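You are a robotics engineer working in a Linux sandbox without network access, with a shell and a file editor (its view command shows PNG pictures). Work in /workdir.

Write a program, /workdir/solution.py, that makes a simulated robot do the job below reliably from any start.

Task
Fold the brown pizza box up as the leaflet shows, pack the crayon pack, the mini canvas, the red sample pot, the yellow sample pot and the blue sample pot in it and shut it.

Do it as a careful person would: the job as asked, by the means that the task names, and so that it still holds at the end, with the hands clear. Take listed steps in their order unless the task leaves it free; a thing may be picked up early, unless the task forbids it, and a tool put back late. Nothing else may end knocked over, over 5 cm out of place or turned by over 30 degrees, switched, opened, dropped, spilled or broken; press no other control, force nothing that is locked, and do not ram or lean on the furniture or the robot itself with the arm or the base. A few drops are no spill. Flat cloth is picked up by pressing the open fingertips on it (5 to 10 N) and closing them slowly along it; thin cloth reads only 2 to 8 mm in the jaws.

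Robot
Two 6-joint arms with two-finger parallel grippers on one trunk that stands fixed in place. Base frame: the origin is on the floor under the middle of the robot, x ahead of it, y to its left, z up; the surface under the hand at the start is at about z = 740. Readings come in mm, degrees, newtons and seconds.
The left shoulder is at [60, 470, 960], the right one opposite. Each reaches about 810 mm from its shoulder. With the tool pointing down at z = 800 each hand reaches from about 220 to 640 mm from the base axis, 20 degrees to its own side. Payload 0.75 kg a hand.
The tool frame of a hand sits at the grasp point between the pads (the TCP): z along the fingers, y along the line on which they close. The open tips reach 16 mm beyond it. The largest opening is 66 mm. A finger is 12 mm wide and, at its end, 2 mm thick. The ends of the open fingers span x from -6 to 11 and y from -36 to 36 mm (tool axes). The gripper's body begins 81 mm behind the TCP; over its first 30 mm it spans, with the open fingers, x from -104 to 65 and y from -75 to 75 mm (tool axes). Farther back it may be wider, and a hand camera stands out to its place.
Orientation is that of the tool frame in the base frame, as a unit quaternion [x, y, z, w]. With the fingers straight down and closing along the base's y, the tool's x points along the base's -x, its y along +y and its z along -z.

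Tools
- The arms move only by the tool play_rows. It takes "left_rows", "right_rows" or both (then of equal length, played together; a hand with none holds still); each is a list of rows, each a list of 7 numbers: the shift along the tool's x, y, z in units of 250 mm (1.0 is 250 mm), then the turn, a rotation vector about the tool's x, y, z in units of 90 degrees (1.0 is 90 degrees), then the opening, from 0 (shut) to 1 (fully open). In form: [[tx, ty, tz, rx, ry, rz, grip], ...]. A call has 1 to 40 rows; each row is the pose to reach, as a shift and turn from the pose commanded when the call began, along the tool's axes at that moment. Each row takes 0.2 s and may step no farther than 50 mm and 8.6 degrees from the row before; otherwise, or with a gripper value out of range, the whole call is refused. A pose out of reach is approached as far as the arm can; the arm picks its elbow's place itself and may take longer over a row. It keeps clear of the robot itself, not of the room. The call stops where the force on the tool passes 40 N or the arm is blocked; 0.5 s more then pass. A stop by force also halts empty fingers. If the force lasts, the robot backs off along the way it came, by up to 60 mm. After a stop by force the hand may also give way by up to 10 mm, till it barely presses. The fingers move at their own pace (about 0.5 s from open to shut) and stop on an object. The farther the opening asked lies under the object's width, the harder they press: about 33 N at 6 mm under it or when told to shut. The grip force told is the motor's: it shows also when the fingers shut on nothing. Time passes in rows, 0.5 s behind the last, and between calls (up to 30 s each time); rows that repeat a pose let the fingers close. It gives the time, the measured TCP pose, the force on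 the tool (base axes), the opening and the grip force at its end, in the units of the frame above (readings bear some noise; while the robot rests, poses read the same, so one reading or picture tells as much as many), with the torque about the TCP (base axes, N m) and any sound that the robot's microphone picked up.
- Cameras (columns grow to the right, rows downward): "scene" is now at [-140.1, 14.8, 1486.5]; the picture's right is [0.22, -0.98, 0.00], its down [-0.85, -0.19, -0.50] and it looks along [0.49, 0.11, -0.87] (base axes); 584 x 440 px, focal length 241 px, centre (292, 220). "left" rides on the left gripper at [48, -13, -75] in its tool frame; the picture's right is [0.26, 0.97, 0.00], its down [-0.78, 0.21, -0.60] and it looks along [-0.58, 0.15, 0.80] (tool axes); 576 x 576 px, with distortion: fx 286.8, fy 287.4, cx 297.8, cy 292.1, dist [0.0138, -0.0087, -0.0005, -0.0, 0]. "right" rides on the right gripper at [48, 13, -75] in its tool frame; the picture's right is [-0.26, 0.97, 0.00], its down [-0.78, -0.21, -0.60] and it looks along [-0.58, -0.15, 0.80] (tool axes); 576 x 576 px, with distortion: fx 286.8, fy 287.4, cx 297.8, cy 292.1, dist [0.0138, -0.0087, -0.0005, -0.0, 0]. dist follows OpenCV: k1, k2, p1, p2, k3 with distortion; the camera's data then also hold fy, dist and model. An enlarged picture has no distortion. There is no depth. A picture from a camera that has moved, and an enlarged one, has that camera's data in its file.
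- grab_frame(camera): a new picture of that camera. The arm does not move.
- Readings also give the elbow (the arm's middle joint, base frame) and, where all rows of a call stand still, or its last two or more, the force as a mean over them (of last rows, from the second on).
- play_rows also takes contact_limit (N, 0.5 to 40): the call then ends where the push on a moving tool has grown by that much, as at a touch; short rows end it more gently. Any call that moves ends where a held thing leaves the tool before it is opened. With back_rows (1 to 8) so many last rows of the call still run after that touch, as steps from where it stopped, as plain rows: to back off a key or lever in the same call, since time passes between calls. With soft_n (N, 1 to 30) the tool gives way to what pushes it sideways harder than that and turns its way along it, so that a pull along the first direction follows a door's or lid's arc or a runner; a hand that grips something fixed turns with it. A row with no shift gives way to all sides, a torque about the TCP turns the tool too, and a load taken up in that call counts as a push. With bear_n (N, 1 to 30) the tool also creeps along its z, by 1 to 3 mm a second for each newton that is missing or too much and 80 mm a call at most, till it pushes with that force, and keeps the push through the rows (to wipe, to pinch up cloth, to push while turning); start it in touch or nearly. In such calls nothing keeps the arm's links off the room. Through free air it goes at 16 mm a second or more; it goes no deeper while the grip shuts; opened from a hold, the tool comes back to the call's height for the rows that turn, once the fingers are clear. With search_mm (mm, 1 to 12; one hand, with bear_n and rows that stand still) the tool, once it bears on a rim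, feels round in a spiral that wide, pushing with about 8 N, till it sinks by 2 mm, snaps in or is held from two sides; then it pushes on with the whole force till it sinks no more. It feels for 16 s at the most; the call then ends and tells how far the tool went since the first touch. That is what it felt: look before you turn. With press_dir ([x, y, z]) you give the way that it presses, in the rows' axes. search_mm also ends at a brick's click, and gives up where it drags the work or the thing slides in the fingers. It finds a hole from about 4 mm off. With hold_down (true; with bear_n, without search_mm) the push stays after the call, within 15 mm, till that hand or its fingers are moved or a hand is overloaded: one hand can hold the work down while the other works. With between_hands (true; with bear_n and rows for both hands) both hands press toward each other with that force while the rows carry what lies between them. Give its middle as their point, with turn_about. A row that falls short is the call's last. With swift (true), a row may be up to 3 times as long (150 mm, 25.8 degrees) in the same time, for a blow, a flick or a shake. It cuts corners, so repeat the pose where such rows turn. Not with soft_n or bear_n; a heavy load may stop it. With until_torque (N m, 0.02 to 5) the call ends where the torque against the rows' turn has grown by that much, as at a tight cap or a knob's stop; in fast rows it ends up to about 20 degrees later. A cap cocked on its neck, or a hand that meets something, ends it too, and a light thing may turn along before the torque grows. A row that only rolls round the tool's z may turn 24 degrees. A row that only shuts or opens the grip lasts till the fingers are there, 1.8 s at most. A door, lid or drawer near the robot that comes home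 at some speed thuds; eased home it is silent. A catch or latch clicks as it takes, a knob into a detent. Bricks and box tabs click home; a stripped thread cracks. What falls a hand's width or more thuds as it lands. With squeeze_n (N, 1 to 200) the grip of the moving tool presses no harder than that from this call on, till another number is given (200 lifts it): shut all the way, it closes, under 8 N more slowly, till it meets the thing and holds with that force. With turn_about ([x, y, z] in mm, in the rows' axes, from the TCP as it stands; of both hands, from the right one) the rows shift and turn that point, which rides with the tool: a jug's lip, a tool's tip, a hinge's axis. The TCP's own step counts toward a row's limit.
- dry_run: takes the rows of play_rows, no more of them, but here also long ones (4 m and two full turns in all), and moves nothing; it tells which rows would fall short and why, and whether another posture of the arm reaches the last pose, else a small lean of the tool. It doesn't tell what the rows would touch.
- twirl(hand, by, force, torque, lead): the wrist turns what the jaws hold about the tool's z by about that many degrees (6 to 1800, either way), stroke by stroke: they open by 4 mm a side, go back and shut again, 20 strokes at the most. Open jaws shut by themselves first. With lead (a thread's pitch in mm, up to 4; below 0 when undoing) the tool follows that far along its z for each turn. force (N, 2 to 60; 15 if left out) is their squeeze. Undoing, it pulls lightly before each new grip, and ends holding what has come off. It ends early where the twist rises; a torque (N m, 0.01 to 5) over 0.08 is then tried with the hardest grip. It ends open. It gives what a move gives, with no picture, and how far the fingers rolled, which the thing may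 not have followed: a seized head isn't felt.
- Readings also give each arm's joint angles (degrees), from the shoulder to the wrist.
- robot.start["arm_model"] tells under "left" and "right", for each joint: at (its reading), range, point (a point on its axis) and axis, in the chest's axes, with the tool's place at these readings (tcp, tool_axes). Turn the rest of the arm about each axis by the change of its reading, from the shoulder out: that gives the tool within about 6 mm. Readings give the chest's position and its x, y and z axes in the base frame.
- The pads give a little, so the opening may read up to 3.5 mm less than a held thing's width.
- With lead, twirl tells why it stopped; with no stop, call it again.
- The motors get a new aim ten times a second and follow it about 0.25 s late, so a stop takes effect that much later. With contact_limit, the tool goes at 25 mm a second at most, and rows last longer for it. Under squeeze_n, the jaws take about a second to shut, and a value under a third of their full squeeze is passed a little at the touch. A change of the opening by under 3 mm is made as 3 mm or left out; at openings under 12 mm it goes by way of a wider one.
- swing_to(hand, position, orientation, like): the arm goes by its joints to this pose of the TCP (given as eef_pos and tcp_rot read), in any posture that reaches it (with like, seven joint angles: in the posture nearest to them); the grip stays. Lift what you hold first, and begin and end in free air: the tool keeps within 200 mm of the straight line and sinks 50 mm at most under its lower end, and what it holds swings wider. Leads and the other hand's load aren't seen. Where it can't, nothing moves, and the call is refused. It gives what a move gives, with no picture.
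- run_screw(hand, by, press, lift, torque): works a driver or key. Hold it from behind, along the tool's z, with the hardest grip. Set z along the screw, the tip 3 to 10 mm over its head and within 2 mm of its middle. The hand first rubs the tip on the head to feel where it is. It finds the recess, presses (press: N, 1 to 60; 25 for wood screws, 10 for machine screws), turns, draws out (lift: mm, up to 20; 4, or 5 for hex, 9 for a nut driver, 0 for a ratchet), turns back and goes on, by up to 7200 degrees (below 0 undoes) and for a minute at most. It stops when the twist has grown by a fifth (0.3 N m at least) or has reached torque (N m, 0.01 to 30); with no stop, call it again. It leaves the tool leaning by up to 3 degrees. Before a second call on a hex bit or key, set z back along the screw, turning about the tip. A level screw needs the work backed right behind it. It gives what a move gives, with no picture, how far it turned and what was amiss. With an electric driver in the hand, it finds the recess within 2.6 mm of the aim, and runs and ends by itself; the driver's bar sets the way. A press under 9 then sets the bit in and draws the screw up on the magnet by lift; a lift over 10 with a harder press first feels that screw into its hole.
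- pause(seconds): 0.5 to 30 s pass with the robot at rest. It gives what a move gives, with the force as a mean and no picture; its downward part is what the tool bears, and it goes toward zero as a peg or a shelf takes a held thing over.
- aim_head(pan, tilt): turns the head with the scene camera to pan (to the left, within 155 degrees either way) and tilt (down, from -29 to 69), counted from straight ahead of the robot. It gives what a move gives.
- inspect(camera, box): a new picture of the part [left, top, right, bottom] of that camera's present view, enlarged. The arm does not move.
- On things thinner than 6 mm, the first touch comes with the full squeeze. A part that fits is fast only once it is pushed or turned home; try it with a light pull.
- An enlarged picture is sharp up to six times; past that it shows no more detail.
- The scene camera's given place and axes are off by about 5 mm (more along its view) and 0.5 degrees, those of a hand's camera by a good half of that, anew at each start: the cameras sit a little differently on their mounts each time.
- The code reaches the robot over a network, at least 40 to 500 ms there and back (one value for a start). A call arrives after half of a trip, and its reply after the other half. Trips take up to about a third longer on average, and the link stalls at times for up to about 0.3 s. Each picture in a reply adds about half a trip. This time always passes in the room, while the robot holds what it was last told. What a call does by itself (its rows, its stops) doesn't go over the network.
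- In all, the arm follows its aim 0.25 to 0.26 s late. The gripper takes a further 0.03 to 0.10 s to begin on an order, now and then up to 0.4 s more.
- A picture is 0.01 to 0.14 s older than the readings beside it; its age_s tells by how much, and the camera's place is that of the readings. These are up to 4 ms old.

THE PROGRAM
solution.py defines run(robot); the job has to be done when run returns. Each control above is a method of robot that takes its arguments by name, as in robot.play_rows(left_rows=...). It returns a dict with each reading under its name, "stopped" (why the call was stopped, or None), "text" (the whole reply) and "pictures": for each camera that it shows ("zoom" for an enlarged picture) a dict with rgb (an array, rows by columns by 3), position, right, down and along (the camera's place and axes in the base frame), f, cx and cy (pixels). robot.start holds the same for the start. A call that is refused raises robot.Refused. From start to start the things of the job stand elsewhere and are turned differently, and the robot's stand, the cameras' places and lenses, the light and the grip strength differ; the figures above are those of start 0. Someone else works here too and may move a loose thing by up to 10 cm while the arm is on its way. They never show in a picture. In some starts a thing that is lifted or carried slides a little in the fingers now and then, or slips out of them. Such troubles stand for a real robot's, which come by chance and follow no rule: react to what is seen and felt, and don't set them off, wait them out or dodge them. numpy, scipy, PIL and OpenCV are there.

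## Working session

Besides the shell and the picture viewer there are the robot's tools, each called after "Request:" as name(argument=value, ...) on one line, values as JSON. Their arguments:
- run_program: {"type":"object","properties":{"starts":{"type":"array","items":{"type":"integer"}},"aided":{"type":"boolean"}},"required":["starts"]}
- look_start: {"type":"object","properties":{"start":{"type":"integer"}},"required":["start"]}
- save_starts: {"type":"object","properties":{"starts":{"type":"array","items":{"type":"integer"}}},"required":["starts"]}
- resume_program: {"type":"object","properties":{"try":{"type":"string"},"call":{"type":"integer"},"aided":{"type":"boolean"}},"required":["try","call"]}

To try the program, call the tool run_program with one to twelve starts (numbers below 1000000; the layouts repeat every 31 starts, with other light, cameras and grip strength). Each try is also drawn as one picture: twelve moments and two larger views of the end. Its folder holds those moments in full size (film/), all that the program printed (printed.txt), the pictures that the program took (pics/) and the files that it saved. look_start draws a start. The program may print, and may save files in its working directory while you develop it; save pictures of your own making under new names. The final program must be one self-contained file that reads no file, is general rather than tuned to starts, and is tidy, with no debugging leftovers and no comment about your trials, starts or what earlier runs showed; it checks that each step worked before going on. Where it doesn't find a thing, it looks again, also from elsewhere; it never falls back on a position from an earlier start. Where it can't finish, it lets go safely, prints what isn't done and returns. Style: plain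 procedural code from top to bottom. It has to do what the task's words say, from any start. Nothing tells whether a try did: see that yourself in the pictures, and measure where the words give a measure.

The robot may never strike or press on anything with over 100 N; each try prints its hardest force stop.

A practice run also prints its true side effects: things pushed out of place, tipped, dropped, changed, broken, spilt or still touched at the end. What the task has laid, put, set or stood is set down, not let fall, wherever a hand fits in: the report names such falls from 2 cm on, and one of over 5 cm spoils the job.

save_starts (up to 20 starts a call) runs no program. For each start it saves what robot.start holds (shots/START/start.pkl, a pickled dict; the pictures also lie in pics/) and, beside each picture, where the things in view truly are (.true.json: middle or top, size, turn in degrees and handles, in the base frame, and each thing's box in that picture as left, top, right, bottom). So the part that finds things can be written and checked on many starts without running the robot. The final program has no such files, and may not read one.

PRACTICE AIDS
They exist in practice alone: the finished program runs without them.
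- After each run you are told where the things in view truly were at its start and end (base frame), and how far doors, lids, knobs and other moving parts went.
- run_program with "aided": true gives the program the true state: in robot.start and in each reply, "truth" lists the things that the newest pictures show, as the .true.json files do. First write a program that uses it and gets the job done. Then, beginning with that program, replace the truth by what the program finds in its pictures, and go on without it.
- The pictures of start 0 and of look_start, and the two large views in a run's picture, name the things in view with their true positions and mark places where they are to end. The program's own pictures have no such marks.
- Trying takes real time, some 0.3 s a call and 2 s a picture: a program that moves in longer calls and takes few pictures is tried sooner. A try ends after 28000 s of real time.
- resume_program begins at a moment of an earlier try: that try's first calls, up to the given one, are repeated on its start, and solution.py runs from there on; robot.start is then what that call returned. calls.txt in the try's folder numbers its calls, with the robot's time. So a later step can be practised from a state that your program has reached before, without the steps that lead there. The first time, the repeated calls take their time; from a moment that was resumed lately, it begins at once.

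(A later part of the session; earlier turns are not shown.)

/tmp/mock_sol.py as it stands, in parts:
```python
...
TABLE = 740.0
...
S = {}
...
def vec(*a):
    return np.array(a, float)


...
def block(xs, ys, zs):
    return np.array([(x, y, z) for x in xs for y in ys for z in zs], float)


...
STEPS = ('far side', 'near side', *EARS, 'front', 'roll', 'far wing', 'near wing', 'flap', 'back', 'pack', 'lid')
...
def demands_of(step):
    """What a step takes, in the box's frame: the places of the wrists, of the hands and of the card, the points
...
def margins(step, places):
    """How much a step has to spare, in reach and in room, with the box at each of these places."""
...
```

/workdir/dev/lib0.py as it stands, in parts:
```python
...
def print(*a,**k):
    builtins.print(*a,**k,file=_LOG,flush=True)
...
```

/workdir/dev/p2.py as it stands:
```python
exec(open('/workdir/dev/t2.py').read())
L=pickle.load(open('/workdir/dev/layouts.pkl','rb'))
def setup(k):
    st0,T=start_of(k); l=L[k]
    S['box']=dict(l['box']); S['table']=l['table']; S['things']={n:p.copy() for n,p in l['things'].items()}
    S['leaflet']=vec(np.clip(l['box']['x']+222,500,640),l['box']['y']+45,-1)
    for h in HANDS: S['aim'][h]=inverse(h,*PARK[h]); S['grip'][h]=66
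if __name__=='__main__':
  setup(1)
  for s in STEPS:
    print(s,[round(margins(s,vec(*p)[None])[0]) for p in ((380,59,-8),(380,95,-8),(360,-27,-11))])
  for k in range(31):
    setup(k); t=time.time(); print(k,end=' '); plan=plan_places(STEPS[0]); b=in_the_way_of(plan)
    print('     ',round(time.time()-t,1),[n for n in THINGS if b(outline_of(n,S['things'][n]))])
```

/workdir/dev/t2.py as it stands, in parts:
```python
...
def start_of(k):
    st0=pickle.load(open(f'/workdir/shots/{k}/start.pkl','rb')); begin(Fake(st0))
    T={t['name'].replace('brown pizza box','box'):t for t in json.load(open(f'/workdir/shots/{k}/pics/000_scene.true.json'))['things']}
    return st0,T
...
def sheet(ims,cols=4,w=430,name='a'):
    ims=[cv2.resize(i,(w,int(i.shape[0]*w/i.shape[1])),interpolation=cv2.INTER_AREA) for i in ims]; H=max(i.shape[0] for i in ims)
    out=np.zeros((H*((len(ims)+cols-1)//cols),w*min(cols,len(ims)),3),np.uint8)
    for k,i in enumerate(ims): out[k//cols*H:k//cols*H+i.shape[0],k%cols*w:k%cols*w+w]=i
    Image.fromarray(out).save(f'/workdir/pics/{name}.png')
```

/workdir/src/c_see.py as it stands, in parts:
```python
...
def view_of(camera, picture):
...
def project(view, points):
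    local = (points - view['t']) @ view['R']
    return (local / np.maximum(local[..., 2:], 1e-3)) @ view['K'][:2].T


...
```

Request:
run_program(starts=[0,4,8,9,13,22], aided=true)

```text
start 0: the program ran to its end; ended at 2686 s after 1301 calls; force stops 0; side effects: none; picture: runs/084_start0/film.png
truly, at the start (base frame, mm): brown pizza box middle [403.0, 205.0, 741.0], turned -4.0 degrees; crayon pack middle [420.0, -183.0, 748.0], turned -54.0 degrees; brown pizza box inside top [403.0, 206.0, 742.0], turned -4.0 degrees; mini canvas middle [263.0, -33.0, 748.0], turned -91.0 degrees; red sample pot middle [569.0, -54.0, 749.0], turned 1.0 degrees; yellow sample pot middle [350.0, -59.0, 749.0], turned -64.0 degrees; blue sample pot middle [321.0, -125.0, 749.0], turned -11.0 degrees; brown pizza box left front ear middle [278.0, 92.0, 741.0], turned to -0.0 degrees (shut 90.0, open 0.0); brown pizza box front wall middle [395.0, 84.0, 741.0], turned to -0.0 degrees (shut 90.0, open 0.0); brown pizza box wall top middle [393.0, 56.0, 741.0], turned to -0.0 degrees (shut 90.0, open 0.0); brown pizza box left side middle [286.0, 213.0, 741.0], turned to 0.0 degrees (shut 90.0, open 0.0); brown pizza box inner wall middle [391.0, 28.0, 741.0], turned to -0.0 degrees (shut 90.0, open 0.0); brown pizza box right front ear middle [511.0, 76.0, 741.0], turned to -0.0 degrees (shut 90.0, open 0.0); brown pizza box right side middle [520.0, 197.0, 741.0], turned to 0.0 degrees (shut 90.0, open 0.0); brown pizza box left back ear middle [295.0, 333.0, 741.0], turned to 0.0 degrees (shut 90.0, open 0.0); brown pizza box back wall middle [411.0, 325.0, 741.0], turned to -0.0 degrees (shut 90.0, open 0.0)
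truly, at the end (base frame, mm): brown pizza box middle [394.0, 87.0, 741.0], turned -4.0 degrees; crayon pack middle [420.0, -183.0, 748.0], turned -54.0 degrees; brown pizza box inside top [394.0, 89.0, 742.0], turned -4.0 degrees; mini canvas middle [561.0, -172.0, 748.0], turned 120.0 degrees; red sample pot middle [569.0, -54.0, 749.0], turned 1.0 degrees; yellow sample pot middle [259.0, -199.0, 749.0], turned -123.0 degrees; blue sample pot middle [324.0, -202.0, 749.0], turned 57.0 degrees; brown pizza box inner wall middle [382.0, -89.0, 741.0], turned to -0.0 degrees (shut 90.0, open 0.0); brown pizza box wall top middle [384.0, -61.0, 741.0], turned to -0.0 degrees (shut 90.0, open 0.0); brown pizza box front wall middle [386.0, -33.0, 741.0], turned to 0.1 degrees (shut 90.0, open 0.0); brown pizza box left front ear middle [324.0, 0.0, 769.0], turned to 91.1 degrees (shut 90.0, open 0.0); brown pizza box right front ear middle [452.0, -9.0, 770.0], turned to 90.8 degrees (shut 90.0, open 0.0); brown pizza box lid flap middle [419.0, 437.0, 741.0], turned to 0.0 degrees (shut 90.0, open 0.0); brown pizza box left side middle [301.0, 94.0, 767.0], turned to 85.3 degrees (shut 90.0, open 0.0); brown pizza box left lid wing middle [303.0, 336.0, 741.0], turned to 0.1 degrees (shut 90.0, open 0.0); brown pizza box right side middle [488.0, 81.0, 767.0], turned to 84.3 degrees (shut 90.0, open 0.0)
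truly, parts that move: brown pizza box left front ear turns from 90 (shut) to 0 (open) degrees: -0 at the start, -30.5 to 156 on the way, 91.1 at the end; brown pizza box front wall turns from 90 (shut) to 0 (open) degrees: -0 at the start, -0 to 0.2 on the way, 0.1 at the end; brown pizza box wall top turns from 90 (shut) to 0 (open) degrees: -0 at the start, -0.1 to -0 on the way, -0 at the end; brown pizza box left side turns from 90 (shut) to 0 (open) degrees: 0 at the start, 0 to 150.7 on the way, 85.3 at the end; brown pizza box inner wall turns from 90 (shut) to 0 (open) degrees: -0 at the start, -0 to 0.1 on the way, -0 at the end; brown pizza box right front ear turns from 90 (shut) to 0 (open) degrees: -0 at the start, -26.7 to 156.8 on the way, 90.8 at the end; brown pizza box right side turns from 90 (shut) to 0 (open) degrees: 0 at the start, 0 to 148.9 on the way, 84.3 at the end; brown pizza box left back ear turns from 90 (shut) to 0 (open) degrees: 0 at the start, -30.4 to 153.7 on the way, 89.5 at the end
Not done: the front wall does not stand

start 4: the program ran to its end; ended at 1188 s after 500 calls; force stops 0; side effects: none; picture: runs/084_start4/film.png
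truly, at the start (base frame, mm): brown pizza box middle [376.0, 114.0, 741.0], turned -10.0 degrees; crayon pack middle [544.0, -188.0, 748.0], turned -71.0 degrees; brown pizza box inside top [376.0, 115.0, 742.0], turned -10.0 degrees; mini canvas middle [254.0, -206.0, 748.0], turned 119.0 degrees; red sample pot middle [398.0, -209.0, 749.0], turned 78.0 degrees; yellow sample pot middle [680.0, -183.0, 749.0], turned 135.0 degrees; blue sample pot middle [554.0, -91.0, 749.0], turned -137.0 degrees; brown pizza box front wall middle [356.0, -5.0, 741.0], turned to -0.0 degrees (shut 90.0, open 0.0); brown pizza box wall top middle [351.0, -33.0, 741.0], turned to -0.0 degrees (shut 90.0, open 0.0); brown pizza box inner wall middle [346.0, -61.0, 741.0], turned to -0.0 degrees (shut 90.0, open 0.0); brown pizza box left front ear middle [241.0, 13.0, 741.0], turned to -0.0 degrees (shut 90.0, open 0.0); brown pizza box left side middle [260.0, 133.0, 741.0], turned to 0.0 degrees (shut 90.0, open 0.0); brown pizza box right front ear middle [471.0, -25.0, 741.0], turned to -0.0 degrees (shut 90.0, open 0.0); brown pizza box right side middle [491.0, 95.0, 741.0], turned to 0.0 degrees (shut 90.0, open 0.0); brown pizza box back wall middle [396.0, 233.0, 741.0], turned to -0.0 degrees (shut 90.0, open 0.0); brown pizza box left back ear middle [280.0, 251.0, 741.0], turned to 0.0 degrees (shut 90.0, open 0.0)
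truly, at the end (base frame, mm): brown pizza box wall top middle [361.0, -135.0, 793.0], turned to 90.5 degrees (shut 90.0, open 0.0); brown pizza box front wall middle [361.0, -137.0, 767.0], turned to 89.5 degrees (shut 90.0, open 0.0); brown pizza box left front ear middle [300.0, -128.0, 767.0], turned to 89.6 degrees (shut 90.0, open 0.0); brown pizza box inner wall middle [362.0, -132.0, 767.0], turned to 88.7 degrees (shut 90.0, open 0.0); brown pizza box lid flap middle [362.0, -129.0, 765.0], turned to 86.7 degrees (shut 90.0, open 0.0)
truly, parts that move: brown pizza box front wall turns from 90 (shut) to 0 (open) degrees: -0 at the start, -0 to 91.2 on the way, 89.5 at the end; brown pizza box wall top turns from 90 (shut) to 0 (open) degrees: -0 at the start, -0 to 102.4 on the way, 90.5 at the end; brown pizza box inner wall turns from 90 (shut) to 0 (open) degrees: -0 at the start, -0 to 94.9 on the way, 88.7 at the end; brown pizza box left front ear turns from 90 (shut) to 0 (open) degrees: -0 at the start, -24.2 to 155 on the way, 89.6 at the end; brown pizza box left side turns from 90 (shut) to 0 (open) degrees: 0 at the start, 0 to 147.8 on the way, 89.2 at the end; brown pizza box right front ear turns from 90 (shut) to 0 (open) degrees: -0 at the start, -23.9 to 156 on the way, 89.6 at the end; brown pizza box right side turns from 90 (shut) to 0 (open) degrees: 0 at the start, 0 to 148 on the way, 89.4 at the end; brown pizza box back wall turns from 90 (shut) to 0 (open) degrees: -0 at the start, -0.2 to 90.5 on the way, 88.6 at the end

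start 8: the program ran to its end; ended at 785 s after 376 calls; force stops 0; side effects: none; picture: runs/084_start8/film.png
truly, at the start (base frame, mm): brown pizza box middle [457.0, 23.0, 741.0], turned 2.0 degrees; crayon pack middle [439.0, -214.0, 748.0], turned -81.0 degrees; brown pizza box inside top [457.0, 24.0, 742.0], turned 2.0 degrees; mini canvas middle [305.0, -258.0, 748.0], turned -26.0 degrees; red sample pot middle [602.0, -188.0, 749.0], turned -29.0 degrees; yellow sample pot middle [395.0, -309.0, 749.0], turned 169.0 degrees; blue sample pot middle [328.0, -157.0, 749.0], turned 162.0 degrees; brown pizza box left side middle [340.0, 19.0, 741.0], turned to 0.0 degrees (shut 90.0, open 0.0); brown pizza box left back ear middle [337.0, 139.0, 741.0], turned to 0.0 degrees (shut 90.0, open 0.0); brown pizza box back wall middle [453.0, 143.0, 741.0], turned to -0.0 degrees (shut 90.0, open 0.0); brown pizza box left front ear middle [343.0, -102.0, 741.0], turned to -0.0 degrees (shut 90.0, open 0.0); brown pizza box front wall middle [460.0, -98.0, 741.0], turned to -0.0 degrees (shut 90.0, open 0.0); brown pizza box wall top middle [461.0, -126.0, 741.0], turned to -0.0 degrees (shut 90.0, open 0.0); brown pizza box left lid wing middle [342.0, 261.0, 741.0], turned to 0.0 degrees (shut 90.0, open 0.0); brown pizza box right side middle [574.0, 26.0, 741.0], turned to 0.0 degrees (shut 90.0, open 0.0); brown pizza box lid middle [450.0, 260.0, 741.0], turned to 0.0 degrees (shut 90.0, open 0.0)
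truly, at the end (base frame, mm): brown pizza box middle [392.0, -51.0, 741.0], turned -3.0 degrees; crayon pack middle [492.0, -277.0, 748.0], turned -66.0 degrees; brown pizza box inside top [393.0, -50.0, 742.0], turned -3.0 degrees; mini canvas middle [305.0, -258.0, 748.0], turned -26.0 degrees; red sample pot middle [602.0, -188.0, 749.0], turned -29.0 degrees; yellow sample pot middle [395.0, -309.0, 749.0], turned 169.0 degrees; blue sample pot middle [383.0, -251.0, 749.0], turned -168.0 degrees; brown pizza box lid flap middle [413.0, 299.0, 741.0], turned to 0.0 degrees (shut 90.0, open 0.0); brown pizza box wall top middle [387.0, -143.0, 793.0], turned to 90.5 degrees (shut 90.0, open 0.0); brown pizza box left front ear middle [325.0, -139.0, 767.0], turned to 89.6 degrees (shut 90.0, open 0.0); brown pizza box front wall middle [387.0, -146.0, 767.0], turned to 89.5 degrees (shut 90.0, open 0.0); brown pizza box inner wall middle [387.0, -140.0, 767.0], turned to 88.7 degrees (shut 90.0, open 0.0); brown pizza box left lid wing middle [299.0, 197.0, 741.0], turned to 0.2 degrees (shut 90.0, open 0.0)
truly, parts that move: brown pizza box left side turns from 90 (shut) to 0 (open) degrees: 0 at the start, 0 to 146.6 on the way, 89.2 at the end; brown pizza box left back ear turns from 90 (shut) to 0 (open) degrees: 0 at the start, -20.7 to 155.6 on the way, 89.2 at the end; brown pizza box back wall turns from 90 (shut) to 0 (open) degrees: -0 at the start, -0 to 0.2 on the way, 0 at the end; brown pizza box left front ear turns from 90 (shut) to 0 (open) degrees: -0 at the start, -20.7 to 155.7 on the way, 89.6 at the end; brown pizza box front wall turns from 90 (shut) to 0 (open) degrees: -0 at the start, -0 to 91.5 on the way, 89.5 at the end; brown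 pizza box wall top turns from 90 (shut) to 0 (open) degrees: -0 at the start, -0 to 102 on the way, 90.5 at the end; brown pizza box left lid wing turns from 90 (shut) to 0 (open) degrees: 0 at the start, 0 to 0.4 on the way, 0.2 at the end; brown pizza box right side turns from 90 (shut) to 0 (open) degrees: 0 at the start, 0 to 148.6 on the way, 89.2 at the end
Not done: the lid's far wing does not stand

start 9: the program ran to its end; ended at 1125 s after 561 calls; force stops 0; side effects: none; picture: runs/084_start9/film.png
truly, at the start (base frame, mm): brown pizza box middle [481.0, 172.0, 741.0], turned 4.0 degrees; crayon pack middle [304.0, -52.0, 748.0], turned 90.0 degrees; brown pizza box inside top [481.0, 173.0, 742.0], turned 4.0 degrees; mini canvas middle [454.0, -162.0, 748.0], turned 81.0 degrees; red sample pot middle [601.0, -128.0, 749.0], turned -94.0 degrees; yellow sample pot middle [326.0, -130.0, 749.0], turned -138.0 degrees; blue sample pot middle [541.0, -113.0, 749.0], turned -134.0 degrees; brown pizza box left side middle [365.0, 164.0, 741.0], turned to 0.0 degrees (shut 90.0, open 0.0); brown pizza box left front ear middle [373.0, 42.0, 741.0], turned to -0.0 degrees (shut 90.0, open 0.0); brown pizza box front wall middle [490.0, 51.0, 741.0], turned to -0.0 degrees (shut 90.0, open 0.0); brown pizza box wall top middle [492.0, 23.0, 741.0], turned to -0.0 degrees (shut 90.0, open 0.0); brown pizza box left back ear middle [357.0, 283.0, 741.0], turned to 0.0 degrees (shut 90.0, open 0.0); brown pizza box inner wall middle [494.0, -5.0, 741.0], turned to -0.0 degrees (shut 90.0, open 0.0); brown pizza box back wall middle [473.0, 292.0, 741.0], turned to -0.0 degrees (shut 90.0, open 0.0); brown pizza box right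 side middle [598.0, 180.0, 741.0], turned to 0.0 degrees (shut 90.0, open 0.0); brown pizza box right front ear middle [606.0, 59.0, 741.0], turned to -0.0 degrees (shut 90.0, open 0.0)
truly, at the end (base frame, mm): brown pizza box middle [353.0, -34.0, 741.0], turned -12.0 degrees; crayon pack middle [314.0, 604.0, 748.0], turned 118.0 degrees; brown pizza box inside top [353.0, -33.0, 742.0], turned -12.0 degrees; mini canvas middle [330.0, 9.0, 750.0], turned 78.0 degrees; red sample pot middle [601.0, -128.0, 749.0], turned -94.0 degrees; yellow sample pot middle [281.0, -199.0, 749.0], turned -139.0 degrees; blue sample pot middle [541.0, -113.0, 749.0], turned -134.0 degrees; brown pizza box left back ear middle [311.0, 69.0, 767.0], turned to 89.4 degrees (shut 90.0, open 0.0); brown pizza box left side middle [264.0, -15.0, 767.0], turned to 89.2 degrees (shut 90.0, open 0.0); brown pizza box wall top middle [334.0, -125.0, 793.0], turned to 90.0 degrees (shut 90.0, open 0.0); brown pizza box back wall middle [378.0, 81.0, 753.0], turned to 27.1 degrees (shut 90.0, open 0.0); brown pizza box right back ear middle [435.0, 42.0, 767.0], turned to 89.4 degrees (shut 90.0, open 0.0); brown pizza box right side middle [442.0, -54.0, 767.0], turned to 89.2 degrees (shut 90.0, open 0.0); brown pizza box inner wall middle [334.0, -122.0, 767.0], turned to 89.2 degrees (shut 90.0, open 0.0); brown pizza box left front ear middle [273.0, -112.0, 767.0], turned to 89.6 degrees (shut 90.0, open 0.0); brown pizza box front wall middle [333.0, -127.0, 767.0], turned to 89.5 degrees (shut 90.0, open 0.0)
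truly, parts that move: brown pizza box left side turns from 90 (shut) to 0 (open) degrees: 0 at the start, 0 to 147.8 on the way, 89.2 at the end; brown pizza box left front ear turns from 90 (shut) to 0 (open) degrees: -0 at the start, -24.2 to 154.5 on the way, 89.6 at the end; brown pizza box front wall turns from 90 (shut) to 0 (open) degrees: -0 at the start, -0 to 91.4 on the way, 89.5 at the end; brown pizza box wall top turns from 90 (shut) to 0 (open) degrees: -0 at the start, -0.1 to 102.4 on the way, 90 at the end; brown pizza box left back ear turns from 90 (shut) to 0 (open) degrees: 0 at the start, -24.2 to 155.2 on the way, 89.4 at the end; brown pizza box inner wall turns from 90 (shut) to 0 (open) degrees: -0 at the start, -0 to 106.2 on the way, 89.2 at the end; brown pizza box back wall turns from 90 (shut) to 0 (open) degrees: -0 at the start, -0.2 to 27.1 on the way, 27.1 at the end; brown pizza box right side turns from 90 (shut) to 0 (open) degrees: 0 at the start, 0 to 148.2 on the way, 89.2 at the end
Not done: not all things are packed

start 13: the program ran to its end; ended at 1362 s after 530 calls; force stops 0; side effects: none; picture: runs/084_start13/film.png
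truly, at the start (base frame, mm): brown pizza box middle [319.0, 113.0, 741.0], turned -11.0 degrees; crayon pack middle [452.0, -137.0, 748.0], turned -114.0 degrees; brown pizza box inside top [319.0, 114.0, 742.0], turned -11.0 degrees; mini canvas middle [228.0, -153.0, 748.0], turned -170.0 degrees; red sample pot middle [359.0, -177.0, 749.0], turned 63.0 degrees; yellow sample pot middle [553.0, -248.0, 749.0], turned -142.0 degrees; blue sample pot middle [545.0, -173.0, 749.0], turned -96.0 degrees; brown pizza box right side middle [434.0, 90.0, 741.0], turned to 0.0 degrees (shut 90.0, open 0.0); brown pizza box back wall middle [342.0, 231.0, 741.0], turned to -0.0 degrees (shut 90.0, open 0.0); brown pizza box front wall middle [295.0, -6.0, 741.0], turned to -0.0 degrees (shut 90.0, open 0.0); brown pizza box left side middle [204.0, 135.0, 741.0], turned to -0.0 degrees (shut 90.0, open 0.0); brown pizza box wall top middle [290.0, -34.0, 741.0], turned to -0.0 degrees (shut 90.0, open 0.0); brown pizza box right front ear middle [410.0, -29.0, 741.0], turned to -0.0 degrees (shut 90.0, open 0.0); brown pizza box right back ear middle [457.0, 207.0, 741.0], turned to 0.0 degrees (shut 90.0, open 0.0); brown pizza box inner wall middle [284.0, -61.0, 741.0], turned to -0.0 degrees (shut 90.0, open 0.0); brown pizza box left back ear middle [228.0, 253.0, 741.0], turned to 0.0 degrees (shut 90.0, open 0.0)
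truly, at the end (base frame, mm): brown pizza box wall top middle [324.0, -135.0, 793.0], turned to 90.4 degrees (shut 90.0, open 0.0); brown pizza box front wall middle [323.0, -138.0, 767.0], turned to 89.5 degrees (shut 90.0, open 0.0); brown pizza box inner wall middle [324.0, -133.0, 767.0], turned to 88.9 degrees (shut 90.0, open 0.0); brown pizza box lid flap middle [325.0, -129.0, 765.0], turned to 85.8 degrees (shut 90.0, open 0.0); brown pizza box left front ear middle [263.0, -125.0, 767.0], turned to 89.6 degrees (shut 90.0, open 0.0)
truly, parts that move: brown pizza box right side turns from 90 (shut) to 0 (open) degrees: 0 at the start, 0 to 148.9 on the way, 89.2 at the end; brown pizza box back wall turns from 90 (shut) to 0 (open) degrees: -0 at the start, -0.2 to 90.5 on the way, 87.8 at the end; brown pizza box front wall turns from 90 (shut) to 0 (open) degrees: -0 at the start, -0 to 90.7 on the way, 89.5 at the end; brown pizza box left side turns from 90 (shut) to 0 (open) degrees: -0 at the start, -0 to 150.7 on the way, 89.7 at the end; brown pizza box wall top turns from 90 (shut) to 0 (open) degrees: -0 at the start, -0 to 102.3 on the way, 90.4 at the end; brown pizza box right front ear turns from 90 (shut) to 0 (open) degrees: -0 at the start, -26.6 to 155.9 on the way, 89.6 at the end; brown pizza box right back ear turns from 90 (shut) to 0 (open) degrees: 0 at the start, -26.5 to 154.6 on the way, 89.5 at the end; brown pizza box inner wall turns from 90 (shut) to 0 (open) degrees: -0 at the start, -0 to 107.4 on the way, 88.9 at the end

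start 22: the program ran to its end; ended at 1760 s after 970 calls; force stops 0; side effects: none; picture: runs/084_start22/film.png
truly, at the start (base frame, mm): brown pizza box middle [452.0, 217.0, 741.0], turned 6.0 degrees; crayon pack middle [419.0, -119.0, 748.0], turned -104.0 degrees; brown pizza box inside top [451.0, 218.0, 742.0], turned 6.0 degrees; mini canvas middle [299.0, -10.0, 748.0], turned 132.0 degrees; red sample pot middle [677.0, -129.0, 749.0], turned 146.0 degrees; yellow sample pot middle [452.0, -37.0, 749.0], turned -119.0 degrees; blue sample pot middle [580.0, -63.0, 749.0], turned 107.0 degrees; brown pizza box left side middle [335.0, 205.0, 741.0], turned to 0.0 degrees (shut 90.0, open 0.0); brown pizza box left front ear middle [348.0, 84.0, 741.0], turned to -0.0 degrees (shut 90.0, open 0.0); brown pizza box front wall middle [464.0, 97.0, 741.0], turned to -0.0 degrees (shut 90.0, open 0.0); brown pizza box wall top middle [467.0, 68.0, 741.0], turned to -0.0 degrees (shut 90.0, open 0.0); brown pizza box left back ear middle [323.0, 324.0, 741.0], turned to 0.0 degrees (shut 90.0, open 0.0); brown pizza box inner wall middle [470.0, 41.0, 741.0], turned to -0.0 degrees (shut 90.0, open 0.0); brown pizza box back wall middle [439.0, 337.0, 741.0], turned to -0.0 degrees (shut 90.0, open 0.0); brown pizza box right side middle [568.0, 229.0, 741.0], turned to 0.0 degrees (shut 90.0, open 0.0); brown pizza box right front ear middle [580.0, 108.0, 741.0], turned to -0.0 degrees (shut 90.0, open 0.0)
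truly, at the end (base frame, mm): brown pizza box middle [412.0, 100.0, 741.0], turned -8.0 degrees; crayon pack middle [511.0, -137.0, 748.0], turned -88.0 degrees; brown pizza box inside top [412.0, 101.0, 742.0], turned -8.0 degrees; mini canvas middle [305.0, 641.0, 748.0], turned -56.0 degrees; red sample pot middle [677.0, -129.0, 749.0], turned 146.0 degrees; yellow sample pot middle [596.0, -148.0, 749.0], turned 2.0 degrees; blue sample pot middle [580.0, -63.0, 749.0], turned 107.0 degrees; brown pizza box right front ear middle [510.0, -37.0, 741.0], turned to 0.0 degrees (shut 90.0, open 0.0); brown pizza box inner wall middle [387.0, -75.0, 741.0], turned to 0.1 degrees (shut 90.0, open 0.0); brown pizza box wall top middle [391.0, -47.0, 741.0], turned to -0.1 degrees (shut 90.0, open 0.0); brown pizza box right side middle [528.0, 84.0, 741.0], turned to 0.1 degrees (shut 90.0, open 0.0); brown pizza box front wall middle [395.0, -19.0, 741.0], turned to -0.0 degrees (shut 90.0, open 0.0); brown pizza box lid flap middle [461.0, 447.0, 741.0], turned to 0.0 degrees (shut 90.0, open 0.0); brown pizza box left lid wing middle [339.0, 355.0, 741.0], turned to 0.1 degrees (shut 90.0, open 0.0); brown pizza box lid middle [445.0, 336.0, 741.0], turned to 0.0 degrees (shut 90.0, open 0.0); brown pizza box right back ear middle [544.0, 203.0, 741.0], turned to 0.1 degrees (shut 90.0, open 0.0)
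truly, parts that move: brown pizza box left side turns from 90 (shut) to 0 (open) degrees: 0 at the start, 0 to 0.1 on the way, 0.1 at the end; brown pizza box left front ear turns from 90 (shut) to 0 (open) degrees: -0 at the start, -0 to -0 on the way, 0 at the end; brown pizza box front wall turns from 90 (shut) to 0 (open) degrees: -0 at the start, -0 to -0 on the way, -0 at the end; brown pizza box wall top turns from 90 (shut) to 0 (open) degrees: -0 at the start, -0.1 to -0 on the way, -0.1 at the end; brown pizza box left back ear turns from 90 (shut) to 0 (open) degrees: 0 at the start, 0 to 0.1 on the way, 0.1 at the end; brown pizza box inner wall turns from 90 (shut) to 0 (open) degrees: -0 at the start, -0 to 0.2 on the way, 0.1 at the end; brown pizza box back wall turns from 90 (shut) to 0 (open) degrees: -0 at the start, -0 to -0 on the way, -0 at the end; brown pizza box right side turns from 90 (shut) to 0 (open) degrees: 0 at the start, 0 to 0.1 on the way, 0.1 at the end
Not done: the far side does not stand
```

```bash
cd /workdir && for k in 0 4 8 9 13 22; do echo "== $k"; grep -h "STEP\|HITCH\|GAVE\|DONE\|room" runs/084_start$k/log.txt | sed 's/STEP //; s/^#//' | cut -c1-90 | tr '\n' ';' | cut -c1-1500; echo; done
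```

```text
== 0
6 4s room (226.0 -236.0) [585.6 222.5 -2.5];43 114s room (224.0 -230.0) [598.0 227.9 -3.0];101 253s far side;129 322s near side;145 362s near side;165 406s far back ear;190 471s near back ear;209 520s far front ear;234 588s near front ear;437 1010s HITCH front things stay in the way of the box;611 1351s HITCH front things stay in the way of the box;789 1698s HITCH front things stay in the way of the box;960 2026s HITCH front things stay in the way of the box;1130 2354s HITCH front things stay in the way of the box;1300 2682s HITCH front things stay in the way of the box;1302 2685s GAVE UP the front wall does not stand;

== 4
6 4s room (224.0 -330.0) [583.1 172.5 -1.0];42 116s room (210.5 -328.0) [565.1 170.9 -0.5];44 116s far side;82 216s near side;108 275s far back ear;133 336s near back ear;152 382s far front ear;177 446s near front ear;196 489s front;230 570s roll;275 667s far wing;298 720s near wing;314 757s near wing;334 798s flap;354 839s back;382 918s pack;399 958s pack;417 1001s pack;434 1034s pack;451 1064s pack;467 1096s lid;501 1188s DONE;

== 8
6 4s room (240.0 -334.0) [630.8 111.5 -4.5];43 98s room (238.0 -328.0) [629.5 117.9 -5.0];87 185s far side;113 241s near side;139 296s far back ear;164 353s near back ear;196 433s far front ear;221 486s near front ear;240 528s front;275 603s front;309 673s roll;352 759s far wing;355 768s HITCH far wing row 20 steps farther than a row can; nothing moved;357 768s far wing;358 772s HITCH far wing row 20 steps farther than a row can; nothing moved;360 772s far wing;361 775s HITCH far wing row 20 steps farther than a row can; nothing moved;363 775s far wing;364 778s HITCH far wing row 20 steps farther than a row can; nothing moved;366 778s far wing;367 782s HITCH far wing row 20 steps farther than a row can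; nothing moved;369 782s far wing;370 785s HITCH far wing row 20 steps farther than a row can; nothing moved;371 785s GAVE UP the lid's far wing does not stand;

== 9
6 4s room (240.0 -232.0) [646.2 210.4 0.5];42 107s room (238.0 -232.0) [636.3 204.7 -1.0];70 174s far side;96 232s near side;122 292s far back ear;147 349s near back ear;166 394s far front ear;191 456s near front ear;210 500s front;226 539s front;254 597s roll;328 746s far wing;351 799s near wing;367 834s near wing;377 852s near wing;387 870s near wing;407 910s flap;426 949s back;454 1025s pack;471 1060s pack;476 1069s HITCH pack row 4 steps farther than a row can; nothing moved;478 1069s pack;481 1073s HITCH pack row 4 steps farther than a row can; nothing moved;483 1073s pack;486 1077s HITCH pack row 4 steps farther than a row can; nothing moved;488 1077s pack;491 1081s HITCH pack row 4 steps farther than a row can; nothing moved;493 1081s pack;496 1085s HITCH pack row 4 steps farther than a row can; nothing moved;498 1085s pack;501 1089s HITCH pack row 4 steps farther than a row can; nothing moved;503 1089s pack;506 1093s HITCH pack row 4 steps farther than a row can; nothing moved;508 1093s pack;511 1097s HITCH pack row 4 steps farther than a row can; nothing moved;513 1097s pack;516 1101s HITCH pack row 4 steps farther than a row can; nothing moved;518 1101s pack;521 1106s HITCH pack row 4 steps farther than a row can; nothing moved;523 1106s pack;526 1110s HITCH pack row 4 steps farther than a row can; nothing moved;528 1110s pack;531 1113s HITCH pack row 4 steps farther than a row can; nothing moved;533 1113s pack;536 1117s HITCH pack row 4 steps farther than a row can

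== 13
6 5s room (157.7 -282.0) [555.2 157.5 -4.0];42 120s room (160.3 -278.0) [557.4 159.2 -4.0];44 120s far side;98 264s near side;124 330s far back ear;149 396s near back ear;168 446s far front ear;193 516s near front ear;212 564s front;246 652s roll;309 804s far wing;332 863s near wing;348 903s near wing;367 948s flap;385 991s back;413 1076s pack;430 1118s pack;447 1154s pack;464 1193s pack;481 1227s pack;497 1262s lid;531 1361s DONE;

== 22
6 4s room (244.0 -172.0) [647.5 232.2 -4.0];43 109s room (242.0 -182.0) [645.9 224.7 -3.5];273 546s HITCH far side things stay in the way of the box;445 844s HITCH far side things stay in the way of the box;617 1144s HITCH far side things stay in the way of the box;624 1158s HITCH far side the yellow sample pot is not in the fingers;799 1464s HITCH far side things stay in the way of the box;969 1757s HITCH far side things stay in the way of the box;971 1760s GAVE UP the far side does not stand;
```

```bash
cd /workdir && cat > dev/q1.py <<'E'
import sys
__name__='x'
exec(open('/workdir/dev/p2.py').read())
setup(0); S['leaflet']=vec(598,228,-3); S['table']=(224,-230)
for s in STEPS:
    out=[]
    for yaw in (-12,-4,4):
        P=block(np.arange(280,501,5.),np.arange(-100,260,5.),(yaw,)); m=margins(s,P); ok=P[m>=3]
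        if len(ok):
            top=ok[ok[:,1]==ok[:,1].max()]; out.append(f"yaw{yaw}: x {ok[:,0].min():.0f}-{ok[:,0].max():.0f} y {ok[:,1].min():.0f}..{ok[:,1].max():.0f} (x {top[:,0].min():.0f}-{top[:,0].max():.0f})")
    d=demands_of(s)['working']; uu,vv=np.nonzero(d==0)
    print(s.ljust(15),' | '.join(out),' foot u',(uu.min()-250)*2,(uu.max()-250)*2,'v',(vv.min()-250)*2,(vv.max()-250)*2)
ims=[]
for k in (0,2,5,22,28,13):
    st0,T=start_of(k); ims.append(np.asarray(st0['pictures']['scene']['rgb'],np.uint8))
sheet(ims,3,560)
E
python3 dev/q1.py
```

```text
far side        yaw-12: x 325-400 y -20..185 (x 325-330) | yaw-4: x 315-415 y -55..195 (x 315-325) | yaw4: x 305-425 y -95..205 (x 305-310)  foot u -142 168 v -204 372
near side       yaw-12: x 380-405 y -100..145 (x 380-380) | yaw-4: x 385-445 y -100..130 (x 385-385) | yaw4: x 390-465 y -100..105 (x 390-390)  foot u -164 132 v -204 372
far back ear    yaw-12: x 300-410 y -100..235 (x 300-310) | yaw-4: x 295-445 y -100..240 (x 295-305) | yaw4: x 300-475 y -100..235 (x 300-310)  foot u -132 132 v -204 372
near back ear   yaw-12: x 320-410 y -100..230 (x 320-325) | yaw-4: x 335-445 y -100..225 (x 335-340) | yaw4: x 355-475 y -100..210 (x 355-360)  foot u -132 132 v -204 372
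far front ear   yaw-12: x 300-405 y -100..185 (x 300-305) | yaw-4: x 295-440 y -100..170 (x 295-295) | yaw4: x 300-435 y -100..140 (x 300-305)  foot u -132 132 v -204 372
near front ear  yaw-12: x 380-405 y -100..190 (x 380-380) | yaw-4: x 355-445 y -100..205 (x 355-360) | yaw4: x 335-475 y -100..220 (x 335-335)  foot u -132 132 v -204 372
front           yaw-12: x 360-405 y -40..165 (x 360-365) | yaw-4: x 345-445 y -60..165 (x 345-350) | yaw4: x 325-470 y -70..170 (x 325-325)  foot u -132 132 v -248 372
roll            yaw-12: x 310-405 y -100..145 (x 310-315) | yaw-4: x 300-440 y -100..145 (x 300-305) | yaw4: x 300-470 y -100..140 (x 300-305)  foot u -132 132 v -178 372
far wing        yaw-12: x 300-370 y -100..-10 (x 300-305) | yaw-4: x 295-410 y -100..0 (x 295-300) | yaw4: x 300-455 y -100..10 (x 300-300)  foot u -132 158 v -94 372
near wing       yaw-12: x 330-435 y -100..-15 (x 330-330) | yaw-4: x 360-470 y -100..-25 (x 360-365) | yaw4: x 395-470 y -100..-35 (x 395-395)  foot u -154 92 v -94 372
flap            yaw-12: x 300-435 y -100..-5 (x 300-310) | yaw-4: x 295-470 y -100..5 (x 295-300) | yaw4: x 300-470 y -100..10 (x 300-305)  foot u -92 92 v -94 396
back            yaw-12: x 310-440 y -100..155 (x 310-310) | yaw-4: x 325-485 y -85..145 (x 325-325) | yaw4: x 370-475 y -55..110 (x 370-370)  foot u -122 92 v -94 498
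pack            yaw-12: x 300-465 y -100..30 (x 300-300) | yaw-4: x 295-480 y -100..35 (x 295-305) | yaw4: x 300-470 y -100..40 (x 300-310)  foot u -92 92 v -94 274
lid             yaw-12: x 310-470 y -100..120 (x 310-315) | yaw-4: x 300-480 y -100..120 (x 300-305) | yaw4: x 300-475 y -100..115 (x 300-305)  foot u -92 92 v -94 274
```

View /workdir/pics/a.png

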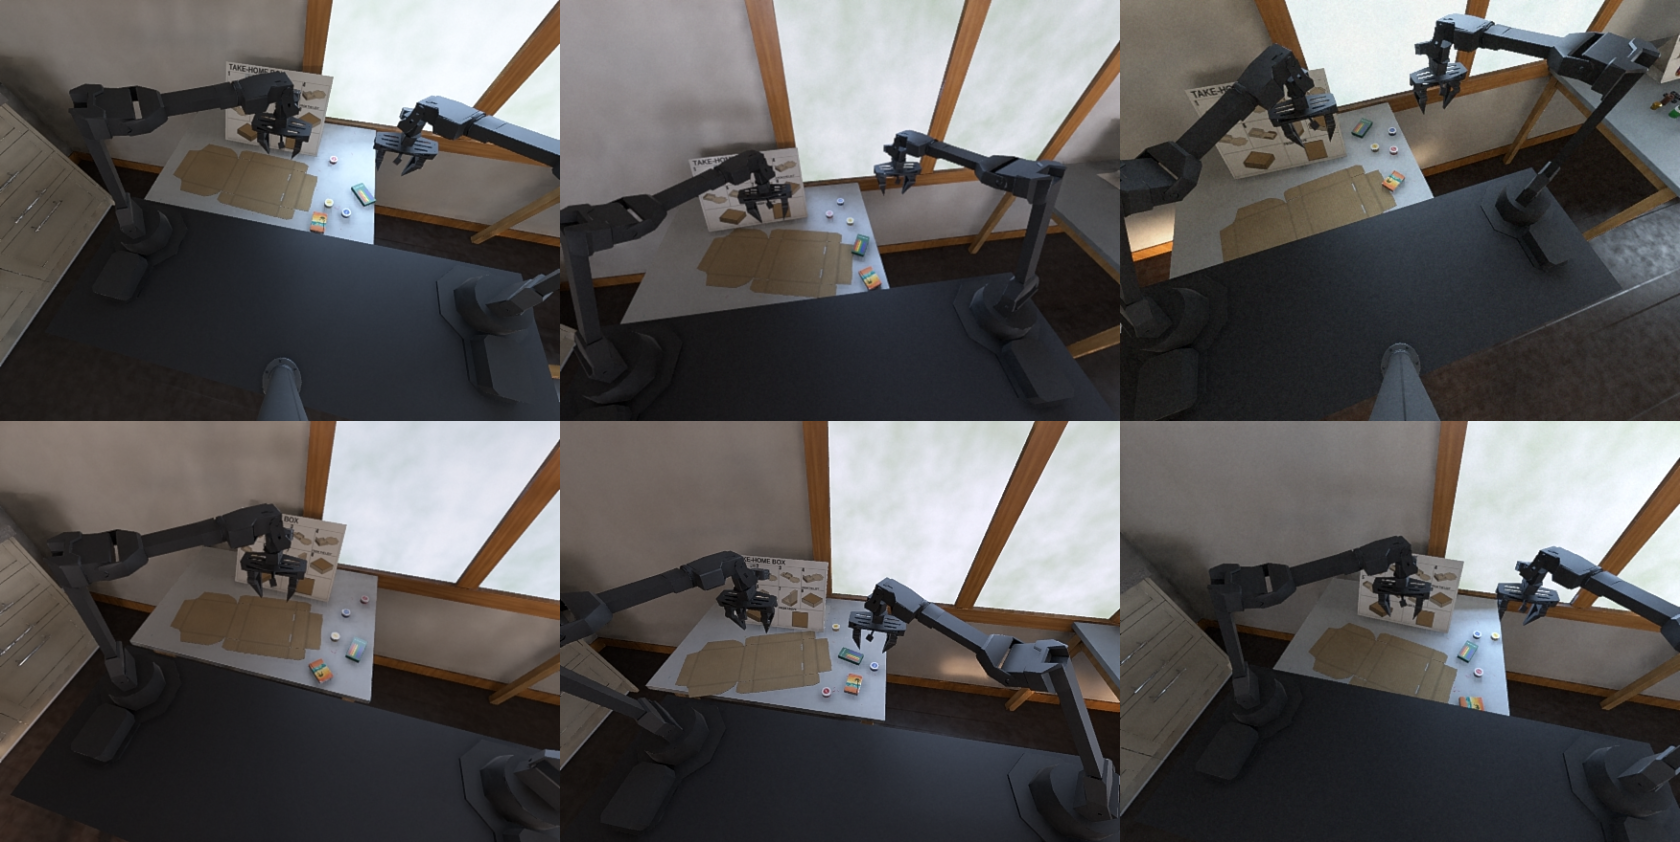

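```bash
cd /workdir && grep -n "def from_above" -A14 src/c_see.py && grep -n "def enlarge" -A22 src/c_see.py && cat > dev/q2.py <<'E'
import sys
__name__='x'
exec(open('/workdir/dev/p2.py').read())
ims=[]
for k in range(31):
    st0,T=start_of(k); v=view_of('scene',st0['pictures']['scene'])
    xs,ys=np.arange(860,140,-3.),np.arange(1000,-500,-3.)
    g=np.stack(np.meshgrid(xs,ys,[TABLE],indexing='ij'),-1)[:,:,0]; px=project(v,g).astype(np.float32)
    im=cv2.remap((255*(np.clip(v['rgb'],0,255)/255)**.6).astype(np.uint8),px[...,0],px[...,1],cv2.INTER_LINEAR)
    for y in range(-400,1000,200): c=int((1000-y)/3); cv2.line(im,(c,225),(c,240),(255,255,0)); cv2.putText(im,str(y),(c-12,222),0,.35,(255,255,0))
    cv2.putText(im,str(k),(5,20),0,.7,(255,0,0),2); ims.append(im)
sheet(ims,4,420)
E
python3 dev/q2.py
```

```text
303:def from_above(view, image, xs, ys, z=TABLE):
304-    """The picture laid out on a level plane, and where that plane is seen."""
305-    points = np.stack(np.meshgrid(xs, ys, [z], indexing='ij'), -1)[:, :, 0]
306-    pixels = project(view, points)
307-    return sample(image, pixels), sample(view['hidden'], pixels, 1) == 0
308-
309-
310-def slopes(image):
311-    return np.dstack(np.gradient(image)).astype(np.float32)
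312-
313-
314-def search_card(view, box, turns, within=2000., blur=1.5):
315-    """The box moved and turned to where its silhouette fits the brown edges best."""
316-    brown, seen = from_above(view, view['brown'], GRID_X, GRID_Y)
317-    edges = slopes(cv2.GaussianBlur(brown, (0, 0), 0.8))
362:def enlarge(points, margin=25.):
363-    """An enlarged picture from the scene camera that shows these points."""
364-    whole = S['whole']
365-    locate(whole, S['offset'], S['mount'])
366-    pixels = project(whole, (np.asarray(points)[:, None] + block((-margin, margin), (-margin, margin), (0,))).reshape(-1, 3))
367-    size = vec(*whole['light'].shape[::-1])
368-    span = size * np.clip((np.ptp(pixels, axis=0) / size).max(), 1 / 6, 1)
369-    low = np.clip((pixels.min(0) + pixels.max(0) - span) / 2, 0, size - span)
370-    reply = call('inspect', camera='scene', box=[int(round(a)) for a in (*low, *(low + span))])
371-    return view_of('scene', reply['pictures']['zoom'])
372-
373-
374-def fit_box(views, box, spreads, reaches, among=None):
375-    """Fit the box's figures named in spreads. Gives the box, the share of its outline found and how sure the fit is."""
376-    names = list(spreads)
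377-    prior = vec(*[box.get(n, 0.) for n in names])
378-
379-    def residuals(x):
380-        points = rim_in_place(dict(box, **dict(zip(names, x))))[0]
381-        return np.concatenate([misfit(view, points, match) for view, match in zip(views, matches)])
382-    x = prior
383-    for reach in reaches:
384-        box = dict(box, **dict(zip(names, x)))
```

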